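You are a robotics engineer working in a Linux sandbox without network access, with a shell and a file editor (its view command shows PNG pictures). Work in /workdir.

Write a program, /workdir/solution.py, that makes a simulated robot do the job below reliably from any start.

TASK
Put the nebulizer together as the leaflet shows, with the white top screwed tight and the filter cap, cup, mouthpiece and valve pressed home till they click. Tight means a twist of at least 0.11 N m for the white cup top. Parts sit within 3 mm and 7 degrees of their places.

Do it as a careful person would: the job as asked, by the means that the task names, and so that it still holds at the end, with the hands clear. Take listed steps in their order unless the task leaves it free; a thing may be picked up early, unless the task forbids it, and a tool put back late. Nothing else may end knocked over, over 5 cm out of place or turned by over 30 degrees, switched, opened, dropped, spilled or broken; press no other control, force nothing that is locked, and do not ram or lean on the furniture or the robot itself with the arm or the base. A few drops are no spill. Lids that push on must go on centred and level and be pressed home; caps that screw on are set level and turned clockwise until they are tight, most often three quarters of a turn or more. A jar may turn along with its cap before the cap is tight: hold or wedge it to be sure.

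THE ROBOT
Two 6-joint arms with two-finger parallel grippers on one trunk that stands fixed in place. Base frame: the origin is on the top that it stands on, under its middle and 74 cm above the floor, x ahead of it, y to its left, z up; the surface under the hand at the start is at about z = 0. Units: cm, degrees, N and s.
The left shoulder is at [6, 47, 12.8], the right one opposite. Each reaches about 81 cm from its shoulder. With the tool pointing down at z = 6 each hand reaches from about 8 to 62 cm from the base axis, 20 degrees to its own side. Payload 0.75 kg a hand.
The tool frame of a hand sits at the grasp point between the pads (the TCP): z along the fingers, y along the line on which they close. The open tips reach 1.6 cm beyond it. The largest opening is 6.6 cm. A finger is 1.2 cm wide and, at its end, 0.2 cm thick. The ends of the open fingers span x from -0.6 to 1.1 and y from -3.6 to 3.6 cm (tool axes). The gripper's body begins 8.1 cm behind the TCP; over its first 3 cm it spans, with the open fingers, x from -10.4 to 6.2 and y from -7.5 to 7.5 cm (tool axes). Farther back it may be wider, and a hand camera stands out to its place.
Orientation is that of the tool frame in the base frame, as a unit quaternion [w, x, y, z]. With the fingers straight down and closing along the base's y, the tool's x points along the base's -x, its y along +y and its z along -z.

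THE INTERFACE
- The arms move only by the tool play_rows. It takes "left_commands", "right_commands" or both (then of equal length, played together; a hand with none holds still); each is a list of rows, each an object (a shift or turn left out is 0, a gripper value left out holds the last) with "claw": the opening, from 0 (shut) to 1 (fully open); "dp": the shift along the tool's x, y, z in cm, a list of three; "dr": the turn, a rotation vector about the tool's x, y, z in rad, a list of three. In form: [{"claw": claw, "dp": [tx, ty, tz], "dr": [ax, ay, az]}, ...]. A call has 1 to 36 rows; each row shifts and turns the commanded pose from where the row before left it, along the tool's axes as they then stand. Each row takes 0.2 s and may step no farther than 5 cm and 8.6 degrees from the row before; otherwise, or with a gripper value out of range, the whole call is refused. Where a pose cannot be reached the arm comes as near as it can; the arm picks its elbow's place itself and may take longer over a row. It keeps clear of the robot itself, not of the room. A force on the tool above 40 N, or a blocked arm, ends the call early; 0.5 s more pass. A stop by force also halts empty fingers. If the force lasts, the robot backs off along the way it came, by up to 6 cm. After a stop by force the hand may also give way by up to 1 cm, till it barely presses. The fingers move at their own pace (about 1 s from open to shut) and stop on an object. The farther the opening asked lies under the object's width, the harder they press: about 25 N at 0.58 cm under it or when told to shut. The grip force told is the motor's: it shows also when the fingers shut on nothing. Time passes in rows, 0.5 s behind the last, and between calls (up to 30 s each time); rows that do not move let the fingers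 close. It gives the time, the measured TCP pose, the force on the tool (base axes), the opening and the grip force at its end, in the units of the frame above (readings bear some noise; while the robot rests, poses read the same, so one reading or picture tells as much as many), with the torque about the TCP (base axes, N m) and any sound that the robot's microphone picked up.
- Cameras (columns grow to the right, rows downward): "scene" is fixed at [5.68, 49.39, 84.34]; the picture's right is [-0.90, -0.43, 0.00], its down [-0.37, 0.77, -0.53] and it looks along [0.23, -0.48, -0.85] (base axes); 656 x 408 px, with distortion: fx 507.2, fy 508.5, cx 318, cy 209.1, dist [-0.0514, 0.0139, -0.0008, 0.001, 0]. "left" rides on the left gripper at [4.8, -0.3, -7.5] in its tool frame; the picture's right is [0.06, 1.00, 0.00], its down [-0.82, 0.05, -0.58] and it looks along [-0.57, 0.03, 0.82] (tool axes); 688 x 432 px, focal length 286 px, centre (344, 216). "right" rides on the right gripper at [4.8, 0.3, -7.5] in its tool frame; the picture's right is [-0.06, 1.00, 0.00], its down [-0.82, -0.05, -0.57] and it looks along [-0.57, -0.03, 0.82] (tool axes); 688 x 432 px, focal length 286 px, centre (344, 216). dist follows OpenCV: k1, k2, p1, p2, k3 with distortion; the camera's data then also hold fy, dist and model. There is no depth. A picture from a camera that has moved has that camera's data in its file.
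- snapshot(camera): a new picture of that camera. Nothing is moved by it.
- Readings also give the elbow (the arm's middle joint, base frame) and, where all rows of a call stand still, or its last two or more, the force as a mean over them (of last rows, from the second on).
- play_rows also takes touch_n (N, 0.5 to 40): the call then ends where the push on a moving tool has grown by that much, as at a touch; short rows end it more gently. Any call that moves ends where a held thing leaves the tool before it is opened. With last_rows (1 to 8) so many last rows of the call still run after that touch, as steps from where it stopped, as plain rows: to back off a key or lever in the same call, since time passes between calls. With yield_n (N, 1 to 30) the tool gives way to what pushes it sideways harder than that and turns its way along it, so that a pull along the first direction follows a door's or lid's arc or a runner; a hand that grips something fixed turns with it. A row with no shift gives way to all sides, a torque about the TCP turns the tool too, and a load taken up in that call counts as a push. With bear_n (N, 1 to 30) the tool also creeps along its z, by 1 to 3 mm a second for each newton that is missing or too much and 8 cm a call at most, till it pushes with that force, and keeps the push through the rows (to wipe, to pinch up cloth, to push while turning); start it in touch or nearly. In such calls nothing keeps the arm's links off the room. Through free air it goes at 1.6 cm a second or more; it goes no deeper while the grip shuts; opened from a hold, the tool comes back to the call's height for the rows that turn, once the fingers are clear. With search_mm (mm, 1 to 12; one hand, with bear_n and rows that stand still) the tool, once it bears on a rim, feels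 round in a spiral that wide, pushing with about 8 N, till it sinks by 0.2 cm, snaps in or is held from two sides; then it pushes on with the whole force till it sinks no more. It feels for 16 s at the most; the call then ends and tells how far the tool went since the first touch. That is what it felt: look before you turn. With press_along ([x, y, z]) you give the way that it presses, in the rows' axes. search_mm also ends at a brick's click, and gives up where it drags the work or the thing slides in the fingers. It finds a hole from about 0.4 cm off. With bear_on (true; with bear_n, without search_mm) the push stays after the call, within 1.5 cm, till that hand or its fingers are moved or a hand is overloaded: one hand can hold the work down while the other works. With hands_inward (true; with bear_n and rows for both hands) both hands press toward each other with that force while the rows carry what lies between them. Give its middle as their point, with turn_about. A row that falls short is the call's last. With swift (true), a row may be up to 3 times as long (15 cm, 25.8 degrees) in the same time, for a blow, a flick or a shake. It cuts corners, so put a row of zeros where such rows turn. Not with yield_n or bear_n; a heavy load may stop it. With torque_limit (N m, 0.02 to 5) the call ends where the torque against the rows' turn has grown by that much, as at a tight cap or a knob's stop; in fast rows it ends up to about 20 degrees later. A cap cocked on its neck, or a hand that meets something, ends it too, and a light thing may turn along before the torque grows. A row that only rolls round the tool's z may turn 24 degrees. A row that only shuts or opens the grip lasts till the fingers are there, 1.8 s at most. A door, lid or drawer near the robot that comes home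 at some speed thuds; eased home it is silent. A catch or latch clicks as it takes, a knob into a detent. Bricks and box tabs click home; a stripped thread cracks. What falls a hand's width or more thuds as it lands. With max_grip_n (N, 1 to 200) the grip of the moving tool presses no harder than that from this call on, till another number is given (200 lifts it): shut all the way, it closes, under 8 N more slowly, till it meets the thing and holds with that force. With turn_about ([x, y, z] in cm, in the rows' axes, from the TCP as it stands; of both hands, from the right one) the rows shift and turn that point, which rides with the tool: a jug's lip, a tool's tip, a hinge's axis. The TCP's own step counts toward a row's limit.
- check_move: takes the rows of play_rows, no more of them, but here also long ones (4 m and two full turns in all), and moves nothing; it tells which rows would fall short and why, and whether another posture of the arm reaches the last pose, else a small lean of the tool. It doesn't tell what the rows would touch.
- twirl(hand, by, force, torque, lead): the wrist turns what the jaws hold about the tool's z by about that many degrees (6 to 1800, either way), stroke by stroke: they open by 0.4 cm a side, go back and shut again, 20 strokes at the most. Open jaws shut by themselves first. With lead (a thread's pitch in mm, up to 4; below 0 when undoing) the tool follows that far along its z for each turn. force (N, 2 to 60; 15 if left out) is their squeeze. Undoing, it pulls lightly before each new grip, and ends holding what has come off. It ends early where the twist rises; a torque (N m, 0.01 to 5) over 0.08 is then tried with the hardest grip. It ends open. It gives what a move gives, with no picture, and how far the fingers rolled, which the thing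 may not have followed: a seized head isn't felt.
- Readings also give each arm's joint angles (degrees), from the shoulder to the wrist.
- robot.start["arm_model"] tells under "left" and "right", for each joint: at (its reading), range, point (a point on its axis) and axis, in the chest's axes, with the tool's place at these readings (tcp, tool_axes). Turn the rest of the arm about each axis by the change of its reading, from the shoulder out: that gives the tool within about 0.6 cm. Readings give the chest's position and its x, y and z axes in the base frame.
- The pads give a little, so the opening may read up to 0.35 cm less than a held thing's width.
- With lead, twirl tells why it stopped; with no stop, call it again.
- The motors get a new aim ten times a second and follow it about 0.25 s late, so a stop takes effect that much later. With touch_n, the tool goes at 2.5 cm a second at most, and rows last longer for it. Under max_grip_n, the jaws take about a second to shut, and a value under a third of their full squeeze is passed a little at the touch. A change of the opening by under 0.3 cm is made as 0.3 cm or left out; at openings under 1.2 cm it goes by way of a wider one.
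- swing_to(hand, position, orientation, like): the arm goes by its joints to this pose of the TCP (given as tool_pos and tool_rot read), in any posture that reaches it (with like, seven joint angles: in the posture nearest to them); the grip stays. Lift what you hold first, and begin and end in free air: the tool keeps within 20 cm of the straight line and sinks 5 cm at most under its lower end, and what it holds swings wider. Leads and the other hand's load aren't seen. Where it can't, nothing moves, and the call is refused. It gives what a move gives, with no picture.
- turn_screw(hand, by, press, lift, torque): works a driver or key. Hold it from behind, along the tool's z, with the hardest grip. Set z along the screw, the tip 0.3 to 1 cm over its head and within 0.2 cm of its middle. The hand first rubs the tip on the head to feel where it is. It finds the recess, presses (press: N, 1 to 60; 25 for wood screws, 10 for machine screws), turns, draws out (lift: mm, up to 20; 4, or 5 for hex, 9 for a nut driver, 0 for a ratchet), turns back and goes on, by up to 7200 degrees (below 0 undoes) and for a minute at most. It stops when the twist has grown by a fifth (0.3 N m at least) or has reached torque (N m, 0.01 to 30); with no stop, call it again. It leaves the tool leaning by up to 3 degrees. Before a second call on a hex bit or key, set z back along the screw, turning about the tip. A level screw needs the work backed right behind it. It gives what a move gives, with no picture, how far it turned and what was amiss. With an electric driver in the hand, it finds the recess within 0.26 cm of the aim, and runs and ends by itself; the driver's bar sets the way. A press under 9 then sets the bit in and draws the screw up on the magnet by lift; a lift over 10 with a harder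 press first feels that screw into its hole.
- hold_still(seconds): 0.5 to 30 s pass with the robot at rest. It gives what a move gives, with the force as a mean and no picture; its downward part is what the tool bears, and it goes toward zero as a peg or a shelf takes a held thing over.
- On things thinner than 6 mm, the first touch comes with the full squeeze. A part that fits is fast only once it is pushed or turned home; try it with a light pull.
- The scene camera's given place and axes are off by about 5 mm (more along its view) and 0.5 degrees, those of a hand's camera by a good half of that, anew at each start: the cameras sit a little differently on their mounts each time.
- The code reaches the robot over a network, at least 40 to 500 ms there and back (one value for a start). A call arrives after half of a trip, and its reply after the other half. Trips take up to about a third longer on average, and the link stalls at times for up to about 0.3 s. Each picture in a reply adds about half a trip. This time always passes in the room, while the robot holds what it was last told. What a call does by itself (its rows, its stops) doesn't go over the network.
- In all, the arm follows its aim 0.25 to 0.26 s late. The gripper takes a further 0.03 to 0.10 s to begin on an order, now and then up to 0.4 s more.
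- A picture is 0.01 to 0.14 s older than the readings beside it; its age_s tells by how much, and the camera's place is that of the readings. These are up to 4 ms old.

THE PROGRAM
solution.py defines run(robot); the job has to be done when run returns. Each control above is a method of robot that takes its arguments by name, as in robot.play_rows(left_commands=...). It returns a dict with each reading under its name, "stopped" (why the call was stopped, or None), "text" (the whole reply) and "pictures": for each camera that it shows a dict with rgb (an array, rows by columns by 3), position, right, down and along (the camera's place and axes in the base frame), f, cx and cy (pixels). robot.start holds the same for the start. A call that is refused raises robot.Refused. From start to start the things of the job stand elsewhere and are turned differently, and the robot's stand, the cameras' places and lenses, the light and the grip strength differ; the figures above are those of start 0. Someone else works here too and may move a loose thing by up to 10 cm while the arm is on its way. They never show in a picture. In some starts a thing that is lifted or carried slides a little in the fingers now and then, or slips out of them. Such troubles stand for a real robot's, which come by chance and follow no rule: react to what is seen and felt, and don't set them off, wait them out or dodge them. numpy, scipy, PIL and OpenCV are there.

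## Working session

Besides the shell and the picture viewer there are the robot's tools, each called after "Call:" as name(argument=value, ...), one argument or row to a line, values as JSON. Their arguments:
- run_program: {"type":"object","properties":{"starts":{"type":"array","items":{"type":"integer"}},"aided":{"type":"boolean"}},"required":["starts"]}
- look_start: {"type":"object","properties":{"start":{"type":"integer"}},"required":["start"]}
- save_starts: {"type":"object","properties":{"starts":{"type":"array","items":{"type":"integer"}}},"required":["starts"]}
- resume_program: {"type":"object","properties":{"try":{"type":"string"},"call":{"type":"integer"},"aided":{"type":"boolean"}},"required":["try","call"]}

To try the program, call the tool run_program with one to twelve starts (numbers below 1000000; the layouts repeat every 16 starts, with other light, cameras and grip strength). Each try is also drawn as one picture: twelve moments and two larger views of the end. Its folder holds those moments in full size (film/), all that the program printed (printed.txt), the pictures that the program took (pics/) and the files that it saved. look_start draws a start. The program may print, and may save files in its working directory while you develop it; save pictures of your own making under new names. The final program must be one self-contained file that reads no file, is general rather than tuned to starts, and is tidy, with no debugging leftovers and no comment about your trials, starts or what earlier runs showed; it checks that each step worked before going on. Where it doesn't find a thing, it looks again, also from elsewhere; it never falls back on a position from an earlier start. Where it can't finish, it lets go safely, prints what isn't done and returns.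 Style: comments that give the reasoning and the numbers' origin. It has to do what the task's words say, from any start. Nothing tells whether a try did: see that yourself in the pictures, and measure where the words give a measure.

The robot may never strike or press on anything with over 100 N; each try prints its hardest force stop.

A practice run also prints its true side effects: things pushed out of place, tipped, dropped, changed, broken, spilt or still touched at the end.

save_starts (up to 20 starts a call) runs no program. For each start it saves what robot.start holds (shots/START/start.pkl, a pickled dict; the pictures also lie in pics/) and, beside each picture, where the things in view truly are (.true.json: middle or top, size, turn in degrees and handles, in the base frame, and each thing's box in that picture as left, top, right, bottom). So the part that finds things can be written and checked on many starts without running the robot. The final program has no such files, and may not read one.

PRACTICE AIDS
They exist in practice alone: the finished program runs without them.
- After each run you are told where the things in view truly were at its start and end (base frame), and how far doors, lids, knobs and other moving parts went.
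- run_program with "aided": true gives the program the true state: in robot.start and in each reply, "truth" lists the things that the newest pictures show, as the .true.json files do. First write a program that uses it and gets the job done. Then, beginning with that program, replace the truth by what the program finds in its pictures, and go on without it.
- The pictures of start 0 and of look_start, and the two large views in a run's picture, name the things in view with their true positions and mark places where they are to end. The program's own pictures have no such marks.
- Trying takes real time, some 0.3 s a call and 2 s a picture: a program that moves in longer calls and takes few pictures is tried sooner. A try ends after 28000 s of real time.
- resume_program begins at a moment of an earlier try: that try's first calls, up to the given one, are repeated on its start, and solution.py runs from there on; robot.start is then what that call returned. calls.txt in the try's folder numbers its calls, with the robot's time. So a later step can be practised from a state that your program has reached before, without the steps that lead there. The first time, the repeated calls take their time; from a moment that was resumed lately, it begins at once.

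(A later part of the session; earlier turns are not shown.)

```bash
cd /workdir && cat src/50_arm.py src/60_world.py
```

```text
# --------------------------------------------------------------------------
# The arms.
# --------------------------------------------------------------------------

PINCH = np.array([0.25, 0.0, 1.5])   # where the fingertips hold a thing, in the tool's frame
WIDEST = 6.6
# Points on the gripper's body and the wrist, from the robot's description.
PALM = np.r_[lattice(np.linspace(-10.4, 6.2, 8), np.linspace(-7.5, 7.5, 7), (-8.1, -11.5)),
             lattice((-4, 0, 4), (-4, 0, 4), (-15, -19, -23))]


class Trouble(Exception):
    """A step did not go as it should."""


class OutOfReach(Trouble):
    """No hand can get there; nothing has moved."""


class Hopeless(Trouble):
    """Trying again would not help."""


def camera_pose(picture):
    pose = shift(*picture["position"])
    axes = np.transpose([picture["right"], picture["down"], picture["along"]])
    pose[:3, :3] = Rotation.from_matrix(axes).as_matrix()
    return pose


class Load(Body):
    """A part in the fingers, in the tool's frame. It was taken from `source`,
    and is to go on its seat turned by `yaw`."""

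    def __init__(self, name, shape, pose, source, yaw):
        super().__init__(shape, pose)
        self.name, self.source, self.yaw = name, source, yaw
        self.settled = pose   # where it lay after it last slid
        self.refusals = 0


class Arm:
    """One arm. Poses given to it and taken from it are true ones: `errors`, which
    the World keeps up to date from the pictures, tell how they differ from readings."""

    # Standard deviations of the errors, from the robot's description: six joint
    # offsets, the sag of six joints under the hand's weight, the shoulder's place,
    # the camera's step on its mount, and a step of the tool that these leave over.
    ERRORS = np.r_[0.7, 0.8, 0.8, 2.5, 2.5, 2.5, 0.01, 0.6, 0.8, 0.5, 0.8, 0.01, 0.6, 0.3, 0.15,
                   0.3, 0.3, 0.3, 0.3, 0.3, 0.3, 0.025, 0.025, 0.025, 0.08, 0.08, 0.1]
    MOUNT, REST = slice(15, 21), slice(21, 27)
    # Degrees by which friction keeps each joint behind its command, unloaded and for each
    # unit of burden: a little under the true dead band, so that no move overshoots.
    FRICTION = np.array([[0.1, 0.55, 0.37, 0.15, 0.25, 0.2], [0, 0.38, 0, 0, 0, 0]])
    STIFFNESS = np.array([43, 265, 227, 10, 45, 10])   # N m per rad

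    def __init__(self, robot, side):
        self.robot, self.side = robot, side
        model = robot.start["arm_model"][side]
        joints = [0, 1, 3, 4, 5, 6]   # the third of the seven listed is rigid
        points = np.array(model["point"])[joints] + robot.start["chest position"]
        tool = shift(*np.add(model["tcp"], robot.start["chest position"]))
        tool[:3, :3] = Rotation.from_matrix(np.transpose(model["tool_axes"])).as_matrix()
        self.limits = np.array(model["range"])[joints] + (2, -2)
        self.mirror = np.sign(model["axis"][0][2])
        self.shoulder = points[1]
        links = np.diff([points[1], points[2], points[4], tool[:3, 3]], axis=0)
        self.upper, self.fore, self.hand = np.linalg.norm(links, axis=1)
        self.crank = np.degrees(np.arccos(links[0, 2] / self.upper)) * np.sign(
            links[0, :2] @ links[1, :2]) - model["at"][1]
        self.mount = inverse(tool) @ camera_pose(robot.start["pictures"][side])
        self.errors = np.zeros(len(self.ERRORS))
        self.load = None
        self.fence = None        # a thing too tall to pass over
        self.clicked = False     # whether the part in work was heard to click home
        self.read(robot.start)
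        self.aim = self.joints   # the joints' command
        self.lag = np.zeros(6)   # by how much it leads them against friction

    def chain(self, joints):
        """The tool's pose by the readings, and each joint's axis and a point on it."""
        swung = shift(*self.shoulder) @ turn("z", self.mirror * joints[0])
        elbow = swung @ turn("y", joints[1] + self.crank) @ shift(0, 0, self.upper)
        wrist = (elbow @ turn("y", joints[2] - self.crank - 90) @ shift(self.fore, 0, 0)
                 @ turn("x", self.mirror * joints[3]))
        tool = (wrist @ turn("y", joints[4] + 90) @ turn("z", self.mirror * joints[5])
                @ shift(0, 0, self.hand))
        axes = np.array([self.mirror * UP, swung[:3, 1], swung[:3, 1], self.mirror * wrist[:3, 0],
                         wrist[:3, 1], self.mirror * tool[:3, 2]])
        return tool, axes, np.array([swung, swung, elbow, wrist, wrist, wrist])[:, :3, 3]

    def unchain(self, tool):
        """The joints that read as this tool pose; the elbow is straight if it is too far."""
        wrist = tool[:3, 3] - self.hand * tool[:3, 2] - self.shoulder
        span = min(np.linalg.norm(wrist), self.upper + self.fore - 1e-6)
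        lean = np.degrees(np.arctan2(np.hypot(wrist[0], wrist[1]), wrist[2]))
        at_shoulder, at_wrist = (
            np.degrees(np.arccos(np.clip((near ** 2 + span ** 2 - far ** 2) / (2 * near * span), -1, 1)))
            for near, far in ((self.upper, self.fore), (self.fore, self.upper)))
        second = lean - at_shoulder - self.crank
        forearm = turn("z", heading(wrist)) @ turn("y", lean + at_wrist - 90)
        local = forearm[:3, :3].T @ tool[:3, :3]
        return np.array([
            self.mirror * heading(wrist), second, lean + at_wrist - second,
            self.mirror * heading((-local[2, 2], local[1, 2])),
            np.degrees(np.arccos(np.clip(local[0, 2], -1, 1))),
            self.mirror * heading((-local[0, 0], local[0, 1]))])

    def burden(self, joints):
        """Each joint's lever on the hand's weight, which acts some 12 cm behind the TCP,
        in units of a usual 50 cm."""
        tool, axes, points = self.chain(joints)
        return -np.cross(axes, carry(tool, (0, 0, -12)) - points)[:, 2] / 50

    def winding(self):
        """For each joint, the rad by which it gives to each N on the fingertips,
        and the cm that these move for each rad."""
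        tool, axes, points = self.chain(self.joints + self.errors[:6])
        levers = np.cross(axes, carry(tool, PINCH) - points)
        return levers / 100 / self.STIFFNESS[:, None], levers

    def true_tool(self, joints, errors):
        tool = self.chain(joints + errors[:6] + errors[6:12] * self.burden(joints))[0]
        return nudged(shift(*errors[12:15]) @ tool, errors[self.REST])

    def true_camera(self, errors):
        return self.true_tool(self.joints, errors) @ nudged(self.mount, errors[self.MOUNT])

    @property
    def tool(self):
        return self.true_tool(self.joints, self.errors)

    def joints_for(self, tool):
        """The joint readings at which the tool truly has this pose."""
        read = tool
        for _ in range(3):
            read = nudged(read, step_between(self.true_tool(self.unchain(read), self.errors), tool))
        return self.unchain(read)

    def can_hold(self, joints, bend=25, spare=5):
        """Whether the joints are in range with `spare` degrees to go, and the elbow and the
        wrist bent enough to move the tool in any direction. Near full stretch the readings
        also err irregularly."""
        return bool(np.all((joints - spare > self.limits[:, 0]) & (joints + spare < self.limits[:, 1]))
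                    and min(joints[2] - self.crank, joints[4]) > bend)

    def read(self, reply):
        w, x, y, z = reply[self.side + "_tool_rot"]
        tool = shift(*reply[self.side + "_tool_pos"])
        tool[:3, :3] = Rotation.from_quat([x, y, z, w]).as_matrix()
        self.joints = self.unchain(tool)
        self.width = reply[self.side + "_width"]
        self.reply = reply

    def play(self, rows, **options):
        try:
            self.read(self.robot.play_rows(**{self.side + "_commands": rows}, **options))
        except self.robot.Refused as refusal:
            raise Trouble(f"the robot refused a move ({refusal})") from refusal
        sounds = self.reply.get("heard") or ""
        self.clicked = (self.clicked or "snap" in sounds) and "pop" not in sounds
        return self.reply["stopped"]

    def send(self, aims, rest=1):
        """Moves the command through these joint angles. Returns why it stopped, if it did."""
        rows = []
        for aim in aims:
            step = step_between(np.eye(4), inverse(self.chain(self.aim)[0]) @ self.chain(aim)[0])
            count = step_count(step, 4.5, 8)   # a row may step 5 cm and 8.6 degrees
            poses = [nudged(np.eye(4), step * k / count) for k in range(count + 1)]
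            for here, there in zip(poses, poses[1:]):
                row = step_between(np.eye(4), inverse(here) @ there)
                rows.append({"dp": row[:3].tolist(), "dr": np.radians(row[3:]).tolist()})
            self.aim = aim
        rows += [{}] * rest
        for first in range(0, len(rows), 36):
            stopped = self.play(rows[first:first + 36])
            if stopped:   # the robot then takes the measured pose as its command
                self.aim, self.lag = self.joints, np.zeros(6)
                break
        if self.load and (self.width < 0.5 * PARTS[self.load.name].width
                          or "left the tool" in (stopped or "")):
            name, self.load = self.load.name, None
            raise Trouble(f"the {name} slipped out of the fingers")
        return stopped

    def follow(self, path, free=True, push=0):
        """Takes the joints along a path, bearing down with `push` N. The command leads each
        joint by its friction. In free air, where the joints came to rest tells where the
        command stands, which the robot does not report."""
        if free:
            self.aim = self.aim + 0.6 * (self.joints + self.lag - self.aim)
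        aims, before, wound = [], self.joints, np.degrees(self.winding()[0] @ UP) * -push
        for joints in path:
            friction = self.FRICTION[0] + self.FRICTION[1] * np.abs(self.burden(joints))
            self.lag = np.clip(self.lag + 6 * (joints - before), -friction, friction)
            aims.append(joints + self.lag + wound)
            before = joints
        if self.send(aims):
            raise Trouble(f"the {self.side} hand met something")

    def line(self, first, last, pace):
        """Joints along the straight line between two poses, `pace` cm apart at most.
        Where a joint is at the end of its range, the tool leaves the line a little."""
        step = step_between(first, last)
        count = step_count(step, pace, 5)
        return [np.clip(self.joints_for(nudged(first, step * k / count)), *self.limits.T)
                for k in range(1, count + 1)]

    def move(self, pose, pace=1.0, **options):
        if not self.can_hold(self.joints_for(pose), bend=3, spare=-1):
            raise OutOfReach(f"the {self.side} arm cannot reach far enough")
        self.follow(self.line(self.tool, pose, pace), **options)

    def line_up(self, pose):
        """Friction leaves each move off by up to a millimetre or two, by chance. So the
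        move is repeated till the tool has come to rest within 0.6 mm sideways."""
        for _ in range(3):
            if np.hypot(*step_between(pose, self.tool)[:2]) > 0.06:
                self.move(pose)

    def rise(self, height):
        self.follow(self.line(self.tool, self.raised(self.tool, self.tool[2, 3] + height), 0.8), free=False)

    def raised(self, pose, height=0.0):
        """The pose at that height or above, drawn in as far as the arm's length
        and the fence ask."""
        pose = shift(0, 0, max(height - pose[2, 3], 0)) @ pose
        inward = shift(*unit((self.shoulder - pose[:3, 3]) * (1, 1, 0)))
        for _ in range(20):
            fenced = self.fence and self.fence.distance(carry(pose, PALM)) < 0.8
            if self.joints_for(pose)[2] - self.crank > 20 and not fenced:
                break
            pose = inward @ pose
        return pose

    def travel(self, pose, height):
        """Rises, swings over joint by joint, which keeps each in its range, and sinks."""
        first, last = self.raised(self.tool, height), self.raised(pose, height)
        start, end = self.joints_for(first), self.joints_for(last)
        stations = [self.tool, first]
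        for joints in np.linspace(start, end, int(np.abs(end - start).max() / 15) + 2)[1:]:
            stations.append(self.raised(self.true_tool(joints, self.errors), height))
        stations.append(pose)
        self.follow([joints for here, there in zip(stations, stations[1:])
                     for joints in self.line(here, there, 2.2)])

    def bear_down(self, most, deepest):
        """Presses down harder and harder, till a click is heard, the force is `most` N
        or the fingertips have sunk by `deepest` cm, and eases off again.

        A command that merely lay lower would bend the soft wrist aside. So each joint
        is wound up by its share of a downward force, and of a level force that undoes
        most of the fingertips' drift. The winding also tells the force more steadily
        than the motors do, though friction takes up to 12 N of it."""
        start, clicked = carry(self.tool, PINCH), self.clicked
        for _ in range(most // 3 + 8):
            winding, levers = self.winding()
            give = levers.T @ winding   # cm per N
            wound = np.radians(self.aim - self.joints - self.lag)
            force = -np.linalg.solve(give, wound @ levers)[2]
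            *drift, rise = carry(self.tool, PINCH) - start
            log('   push', carry(self.tool, PINCH) - start, round(force, 1), self.reply.get(self.side + '_mean force'), self.width)  #DEV
            if (self.clicked != clicked or force > most or -rise > deepest
                    or self.reply[self.side + "_force"][2] > 36):   # the robot stops at 40 N
                break
            back = np.linalg.solve(give[:2, :2], drift) * -0.8
            down = 3.5 * max(1 - np.dot(drift, drift) / 0.25 ** 2, 0)
            more = np.degrees(winding @ np.r_[back, -down])
            if self.send([self.aim + more / 2, self.aim + more], rest=2):
                break
        self.relax()

    def relax(self):
        """Brings the command back to where the joints are."""
        self.lag = np.zeros(6)
        self.send(np.linspace(self.aim, self.joints, 4)[1:])

    def jaws(self, width, **options):
        self.play([{"claw": float(np.clip(width / WIDEST, 0, 1))}, {}], **options)


# --------------------------------------------------------------------------
# What is known: one Kalman filter over the arms' errors and the things' poses.
# --------------------------------------------------------------------------

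def spread(*deviations):
    return np.diag(np.square(deviations))


# One way in which a thing may show: a shape, its poses on a level floor, the grid (cm) and
# blur (px) with which it is sought, and how far a pose so found may be from the true one.
Guise = namedtuple("Guise", "shape stances grid blur deviations")

# The share and the number of a thing's edge points that a picture confirms, the squared
# deviations by which the fit moved it, and the arguments for World.update.
Sighting = namedtuple("Sighting", "share found surprise evidence")


class World:
    def __init__(self, robot, arms, names):
        self.robot, self.arms = robot, arms
        self.things = {}
        self.bases = {}   # for a thing that stands on another, that other
        self.slots, size = {}, 0   # where each arm's and each thing's unknowns lie
        for key in [*arms, *names]:
            length = len(Arm.ERRORS) if key in arms else 6
            self.slots[key] = np.arange(size, size + length)
            size += length
        self.doubt = np.zeros((size, size))
        for arm in arms:
            self.renew(self.slots[arm], Arm.ERRORS)

    def renew(self, slots, deviations):
        """Makes these unknowns independent of all that was seen so far."""
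        self.doubt[slots, :] = 0
        self.doubt[:, slots] = 0
        self.doubt[slots, slots] = np.square(deviations)

    def put(self, name, body, deviations, base=None):
        """Enters a thing. If it stands on another, it shares the doubt about that one."""
        self.things[name], self.bases[name] = body, base
        self.renew(self.slots[name], deviations)
        if base:
            link = np.eye(len(self.doubt))
            link[np.ix_(self.slots[name], self.slots[base])] = self.lever(base, name)
            self.doubt = link @ self.doubt @ link.T

    def loosen(self, name, deviations):
        """Allows for the thing having been moved, along with what stands on it."""
        link = np.zeros((len(self.doubt), 6))
        for other in self.things:
            if name in (other, self.bases[other]):
                link[self.slots[other]] = self.lever(name, other)
        self.doubt += link @ spread(*deviations) @ link.T

    def lever(self, first, second):
        return lever_of((self.things[second].pose - self.things[first].pose)[:3, 3])

    def clearance(self, points, skip=()):
        return min((thing.distance(points) for name, thing in self.things.items()
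                    if name not in skip), default=99.0)

    def view(self, arm):
        picture = self.robot.snapshot(camera=arm.side)["pictures"][arm.side]
        arm.joints = arm.unchain(camera_pose(picture) @ inverse(arm.mount))
        arm.errors[Arm.REST] = 0
        self.renew(self.slots[arm][Arm.REST], Arm.ERRORS[Arm.REST])
        view = View(picture, arm.true_camera(arm.errors))
        view.hide_fingers(arm.tool, arm.width)
        if arm.load:
            view.held.append(Body(arm.load.shape, arm.tool @ arm.load.pose))
        return view

    def update(self, slopes, doubt, step, information):
        """Takes in a fit that moved a pose by `step` under the prior `doubt`;
        `slopes` tells how that pose depends on the unknowns."""
        cross = self.doubt @ slopes.T
        change = cross @ np.linalg.solve(doubt, step)
        self.doubt -= cross @ np.linalg.solve(np.eye(6) + information @ doubt, information) @ cross.T
        self.doubt = (self.doubt + self.doubt.T) / 2
        for arm in self.arms:
            arm.errors += change[self.slots[arm]]
        for name, thing in self.things.items():
            thing.pose = nudged(thing.pose, change[self.slots[name]])

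    def find_mount(self, arm, picture):
        """Finds how the camera sits on the hand from the fingers in its picture."""
        view = View(picture, nudged(arm.mount, arm.errors[Arm.MOUNT]))
        # The fingers are nearly black; capping the brightness blanks other edges.
        light = view.channels[..., 0]
        np.minimum(light, 0.6 * np.percentile(light, 75), out=light)
        slopes = np.zeros((6, len(self.doubt)))
        slopes[:, self.slots[arm][Arm.MOUNT]] = -lever_of(-view.pose[:3, 3])
        doubt = slopes @ self.doubt @ slopes.T + spread(0.02, 0.02, 0.04, 0.15, 0.15, 0.15)
        shape, fits = fingers_shape(arm.width), []
        stances = [shift(0, 0, z) for z in (-0.6, -0.3, 0, 0.3, 0.6)]
        for start in view.likely_poses(shape, stances, (0, 0, 0), 1, 0.15, 4)[:3]:
            fingers = Body(shape, start)
            information = view.fit(fingers, doubt)
            fits.append((view.agreement(fingers)[0], fingers.pose, information))
        share, pose, information = max(fits, key=lambda fit: fit[0])
        if share > 0.75:
            self.update(slopes, doubt, step_between(np.eye(4), pose), information)

    def prior(self, arm, view, name):
        """How the thing's apparent pose in the view depends on the unknowns, and its
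        covariance. The models' own faults add to that, more so from far away."""
        camera = np.transpose([step_between(view.pose, arm.true_camera(arm.errors + 0.01 * one))
                               for one in np.eye(len(arm.errors))]) / 0.01
        away = self.things[name].pose[:3, 3] - view.pose[:3, 3]
        slopes = np.zeros((6, len(self.doubt)))
        slopes[:, self.slots[name]] = np.eye(6)
        slopes[:, self.slots[arm]] = -lever_of(away) @ camera
        faults = spread(0.015, 0.015, 0.03, 0.15, 0.15, 0.1) * max(away @ away / 15 ** 2, 1) ** 1.5
        return slopes, slopes @ self.doubt @ slopes.T + faults

    def compare(self, arm, view, name):
        """Fits the thing where it is expected; None if too little of it is in sight."""
        thing = self.things[name]
        others = [*(body for body in self.things.values() if body is not thing), *view.held]
        if len(view.edges_of(thing, others)[0]) < 30:
            return None
        slopes, doubt = self.prior(arm, view, name)
        seen = Body(thing.shape, thing.pose)
        information = view.fit(seen, doubt, others)
        step = step_between(thing.pose, seen.pose)
        surprise = step @ np.linalg.solve(doubt, step)   # 40 is far beyond chance
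        share, found = view.agreement(seen, others) if surprise < 40 else (0.0, 0)
        return Sighting(share, found, surprise, (slopes, doubt, step, information))

    def observe(self, arm, view, name, enough):
        """Takes in a good fit. Returns the share of the thing's edges that the picture
        confirms, or None if too little of it is in sight."""
        sighting = self.compare(arm, view, name)
        if sighting and sighting.share >= enough:
            self.update(*sighting.evidence)
            view.pose = arm.true_camera(arm.errors)
        return sighting and sighting.share

    def check(self, arm, view, name, enough):
        """Like observe. But if that makes for a clearly good fit, it allows for the thing
        having been nudged, or for the hand being farther off than the arm's errors say.
        The other things in the picture then tell which it was."""
        share = self.observe(arm, view, name, enough)
        if share is not None and share < enough:
            doubt, rest = self.doubt.copy(), self.slots[arm][Arm.REST]
            self.doubt[rest, rest] += np.square([0.3, 0.3, 0.15, 0.3, 0.3, 0.5])
            self.loosen(name, (0.3, 0.3, 0.05, 0.3, 0.3, 3))
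            again = self.observe(arm, view, name, enough + 0.2) or 0
            log('   nudged?', name, round(share, 2), round(again, 2))  #DEV
            if again >= enough + 0.2:
                return again
            self.doubt = doubt
        return share

    def search(self, arm, view, name, haunts, enough):
        """Looks for a thing that is not known yet, and takes in the best fit. Each haunt is
        a guise, and the middle and half width of a level square. Returns whether it is found."""
        others, fits = [*self.things.values(), *view.held], []
        for guise, middle, half in haunts:
            for start in view.likely_poses(guise.shape, guise.stances, middle, half,
                                           guise.grid, guise.blur, others):
                self.put(name, Body(guise.shape, start), guise.deviations)
                if self.clearance([self.things[name].hull().mean(0)], [name, *FURNITURE]) < 0.6:
                    continue   # another part is there
                share, found, surprise, _ = self.compare(arm, view, name) or (0, 0, 0, None)
                # A thing that is largely hidden could be mistaken for much else.
                whole = guise.shape.outline(carry(inverse(start), view.pose[:3, 3]))[3].sum()
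                if min(share, 1.6 * found / whole) >= enough:
                    # An edge that is not there says more than one that is.
                    fits.append((found - 1.5 * (found / share - found) - surprise, guise, start))
                    getattr(self, 'cands', []).append((fits[-1][0], share, found, whole, surprise, nudged(start, _[2])))  #DEV
        self.things.pop(name, None)
        if fits:
            _, guise, start = max(fits, key=lambda fit: fit[0])
            self.put(name, Body(guise.shape, start), guise.deviations)
            self.observe(arm, view, name, enough)
        log('   search', name, sorted((round(f[0]) for f in fits), reverse=True)[:4], fits and (start[:3, 3], round(tilt_of(start))))  #DEV
        return bool(fits)


def lever_of(away):
    """Turns a step about one point into the same motion about a point `away` from it."""
    matrix = np.eye(6)
    matrix[:3, 3:] = np.radians(np.cross(np.eye(3), away)).T
    return matrix
```

```bash
cd /workdir && cat src/70_plan.py
```

```text
# --------------------------------------------------------------------------
# Choosing how to hold the hand.
# --------------------------------------------------------------------------

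# Points on one finger, with its pad at y = 0: on three edges, closest together at the tip,
# and on the knuckle, which stands out as far as the gripper's body.
FINGER = np.concatenate([
    *(FINGER_OUTLINE[corner] + np.outer(np.linspace(0, 1, 9) ** 1.5, root - FINGER_OUTLINE[corner])
      for corner, root in ((1, (-3.5, 1.0, -8.1)), (2, (1.75, 0.3, -3.2)), (3, (2.5, 4.0, -8.1)))),
    lattice((-1.5, 0, 1.5), (2, 3.1, 4.2), (-3.0, -5.5))])


def hand_at(point, yaw, pitch):
    """The tool's pose with the fingertips at the point, the camera looking along `yaw`,
    and the fingers leaning that way from straight down by `pitch`."""
    return shift(*point) @ turn("z", yaw) @ turn("y", 180 - pitch) @ shift(*-PINCH)


def upright(pose):
    return shift(*pose[:3, 3]) @ turn("z", heading(pose[:, 0]))


def awkwardness(world, arm, tool, width, rise=0.0, skip=()):
    """A cost for holding the tool there and lifting it by `rise`; infinite if the arm
    can't, or if the hand would touch anything but `skip`."""
    high = shift(0, 0, rise) @ tool
    if np.linalg.norm(carry(high, (0, 0, -arm.hand)) - arm.shoulder) > arm.upper + arm.fore + 2:
        return np.inf
    palm = carry(tool, PALM)
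    fingers = carry(tool, np.concatenate([(FINGER + (0, width / 2, 0)) * (1, side, 1)
                                          for side in (1, -1)]))
    # The robot's trunk stands on the origin, and each arm's foot under its shoulder.
    room = min(world.clearance(palm, skip), palm[:, 2].min() - 0.5,
               np.hypot(*palm[:, :2].T).min() - 7,
               np.hypot(*(palm - arm.shoulder)[:, :2].T).min() - 11)
    gap = min(world.clearance(fingers, skip), fingers[:, 2].min() + 0.1)
    if room < 0.8 or gap < 0.2:
        return np.inf
    postures = np.array([arm.joints_for(tool), arm.joints_for(high)])
    if not all(arm.can_hold(joints) for joints in postures) or np.ptp(postures, axis=0).max() > 60:
        return np.inf
    elbow, wrist = postures[:, 2].min() - arm.crank, postures[:, 4].min()
    return (2 / room ** 2 + 0.3 / (gap + 0.3) ** 2 + (25 / elbow) ** 3 + (15 / wrist) ** 2
            + np.sum((postures[0, [3, 4, 5]] / (100, 150, 150)) ** 4))


def opening(name):
    """With this opening the fingers pass over the part with room to spare."""
    return min(PARTS[name].width + 1.6, 1.85 * PARTS[name].width, WIDEST)


def taking_cost(world, arm, tool, name, skip):
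    """The awkwardness of lifting a part. The fingers must not catch a tray's rim as they shut."""
    cost = awkwardness(world, arm, tool, opening(name), 3, skip)
    shut = cost < np.inf and awkwardness(world, arm, tool, PARTS[name].width, 3, [name])
    return max(cost, shut)


def best_grasp(world, name, source, places):
    """The cheapest way to take the part from `source` to one of `places`:
    cost, arm, the tool's pose in the part's frame, and the place, turned as need be."""
    part, width, options = PARTS[name], opening(name), [(np.inf, None, None, None)]
    yaws = np.arange(0, 360, 10)
    if name == "mouthpiece":   # the spout has to pass between the fingers
        yaws = yaws[np.abs(wrapped(yaws - 90, 180)) <= 20]
    turns = yaws[None, :] - yaws[:, None]
    barred = np.where(turns % (part.period or 10), np.inf, 0)
    for pitch in (0, 10, -10, 20, -20, 28, 36, 44):
        leaning = (pitch / 22) ** 2
        if leaning > min(option[0] for option in options):
            break
        grasps = [hand_at((0, 0, part.pinch), yaw, pitch) for yaw in yaws]
        for arm in world.arms:
            taking = np.array([taking_cost(world, arm, source @ grasp, name, [name])
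                               for grasp in grasps])
            if taking.min() == np.inf:
                continue
            for place in places:
                giving = np.array([awkwardness(world, arm, place @ grasp, width, part.entry + 1, [name])
                                   for grasp in grasps])
                costs = leaning + taking[:, None] + giving + barred
                take, give = np.unravel_index(costs.argmin(), costs.shape)
                options.append((costs.min(), arm, grasps[take], place @ turn("z", turns[take, give])))
    return min(options, key=lambda option: option[0])


def cheapest(options, purpose):
    cost, *choice = min(options, key=lambda option: option[0], default=[np.inf])
    if cost == np.inf:
        raise OutOfReach(f"no hand can get near enough {purpose}")
    return choice


def best_righting(world, name, spots):
    """How to take a fallen part and put it on one of the spots, as upright as can be:
    the arm, the tool's pose in the part's frame, and the part's new pose.

    The hand can lean by some 45 degrees to either side before it meets the table, which
    rights a part that lies on its side. One that is upside down, or hemmed in, is first
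    laid on its side in the open."""
    body, width, takes, options = world.things[name], opening(name), {}, []
    # The mouthpiece is taken above its spout; all are taken a little below their axis.
    pinch = np.array([0, 0, 4.25 if name == "mouthpiece" else max(PARTS[name].pinch, 1.1)])
    point = carry(body.pose, pinch) - 0.15 * UP
    axis, pitches = body.pose[:3, 2], np.arange(-56, 49, 8)
    for arm, yaw, pitch in product(world.arms, heading(axis) + np.arange(0, 360, 30), pitches):
        tool = hand_at(point, yaw, pitch)
        if not 0.25 < abs(tool[:3, 1] @ axis) < 0.97:   # the pads lie flat on its sides or ends
            taking, grasp = taking_cost(world, arm, tool, name, []), inverse(body.pose) @ tool
            for lean in pitches:
                tilt = tilt_of(hand_at(point, yaw, lean) @ inverse(grasp))
                amiss = tilt / 4 if tilt < 15 else 12 + abs(tilt - 90) / 4   # from 15 it may topple
                cost = taking + amiss + (pitch ** 2 + lean ** 2) / 50 ** 2
                if cost < takes.get((arm, lean), [np.inf])[0]:
                    takes[arm, lean] = cost, grasp
    for (arm, lean), (cost, grasp) in sorted(takes.items(), key=lambda take: take[1][0]):
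        if any(option[0] < cost for option in options):
            break
        for spot, yaw in product(spots, range(0, 360, 30)):
            put = Body(body.shape, hand_at(spot, yaw, lean) @ inverse(grasp))
            put.pose = put.resting(spot[2])
            room = world.clearance(put.hull(), [name])
            if room > 1:
                giving = awkwardness(world, arm, put.pose @ grasp, width, 3, [name])
                if giving < np.inf and tilt_of(put.pose) > 45:   # it must be taken again, by its head
                    again = hand_at(carry(put.pose, pinch), heading(-put.pose[:, 2]), 48)
                    giving += min(awkwardness(world, arm, again, width, 3, [name]), 10)
                options.append((cost + giving + 4 / room, arm, grasp, put.pose))
    return cheapest(options, f"to stand the {name} up")


def best_reach(world, point, width, swings, name):
    """The arm, yaw and pitch with which to work on a point from as steep as can be,
    leaving the hand room to swing about it by the given angles."""
    options = []
    for arm in world.arms:
        for yaw in heading(point - arm.shoulder) + np.arange(-90, 91, 15):
            for pitch in (0, 5, 10, 15, 20, 26):
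                cost = max(awkwardness(world, arm, hand_at(point, yaw + swing, pitch), width, 2, [name])
                           for swing in swings)
                options.append((cost + (pitch / 10) ** 2, arm, yaw, pitch))
    return cheapest(options, f"to fasten the {name}")


def best_viewpoint(world, point, distance, slant, aside):
    """The arm and the tool's pose for a look at the point, at least `slant` off the
    vertical, and about `aside` off the line from the shoulder."""
    options = []
    for arm in world.arms:
        outward = heading(point - arm.shoulder)
        for yaw in np.arange(-90, 91, 10):
            for pitch in (-10, 0, 12, 25, 38):
                # 17 degrees off the tool's axis lies the middle of what the fingers leave free.
                ray = turn("z", outward + yaw) @ turn("y", -max(slant, pitch + 17))
                pose = (hand_at(point + distance * ray[:3, 2], outward + yaw, pitch)
                        @ shift(*PINCH - arm.mount[:3, 3]))
                cost = awkwardness(world, arm, pose, WIDEST) + (pitch / 25) ** 2
                options.append((cost + ((yaw - aside) / 20) ** 2, arm, pose))
    return cheapest(options, "to look")
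```

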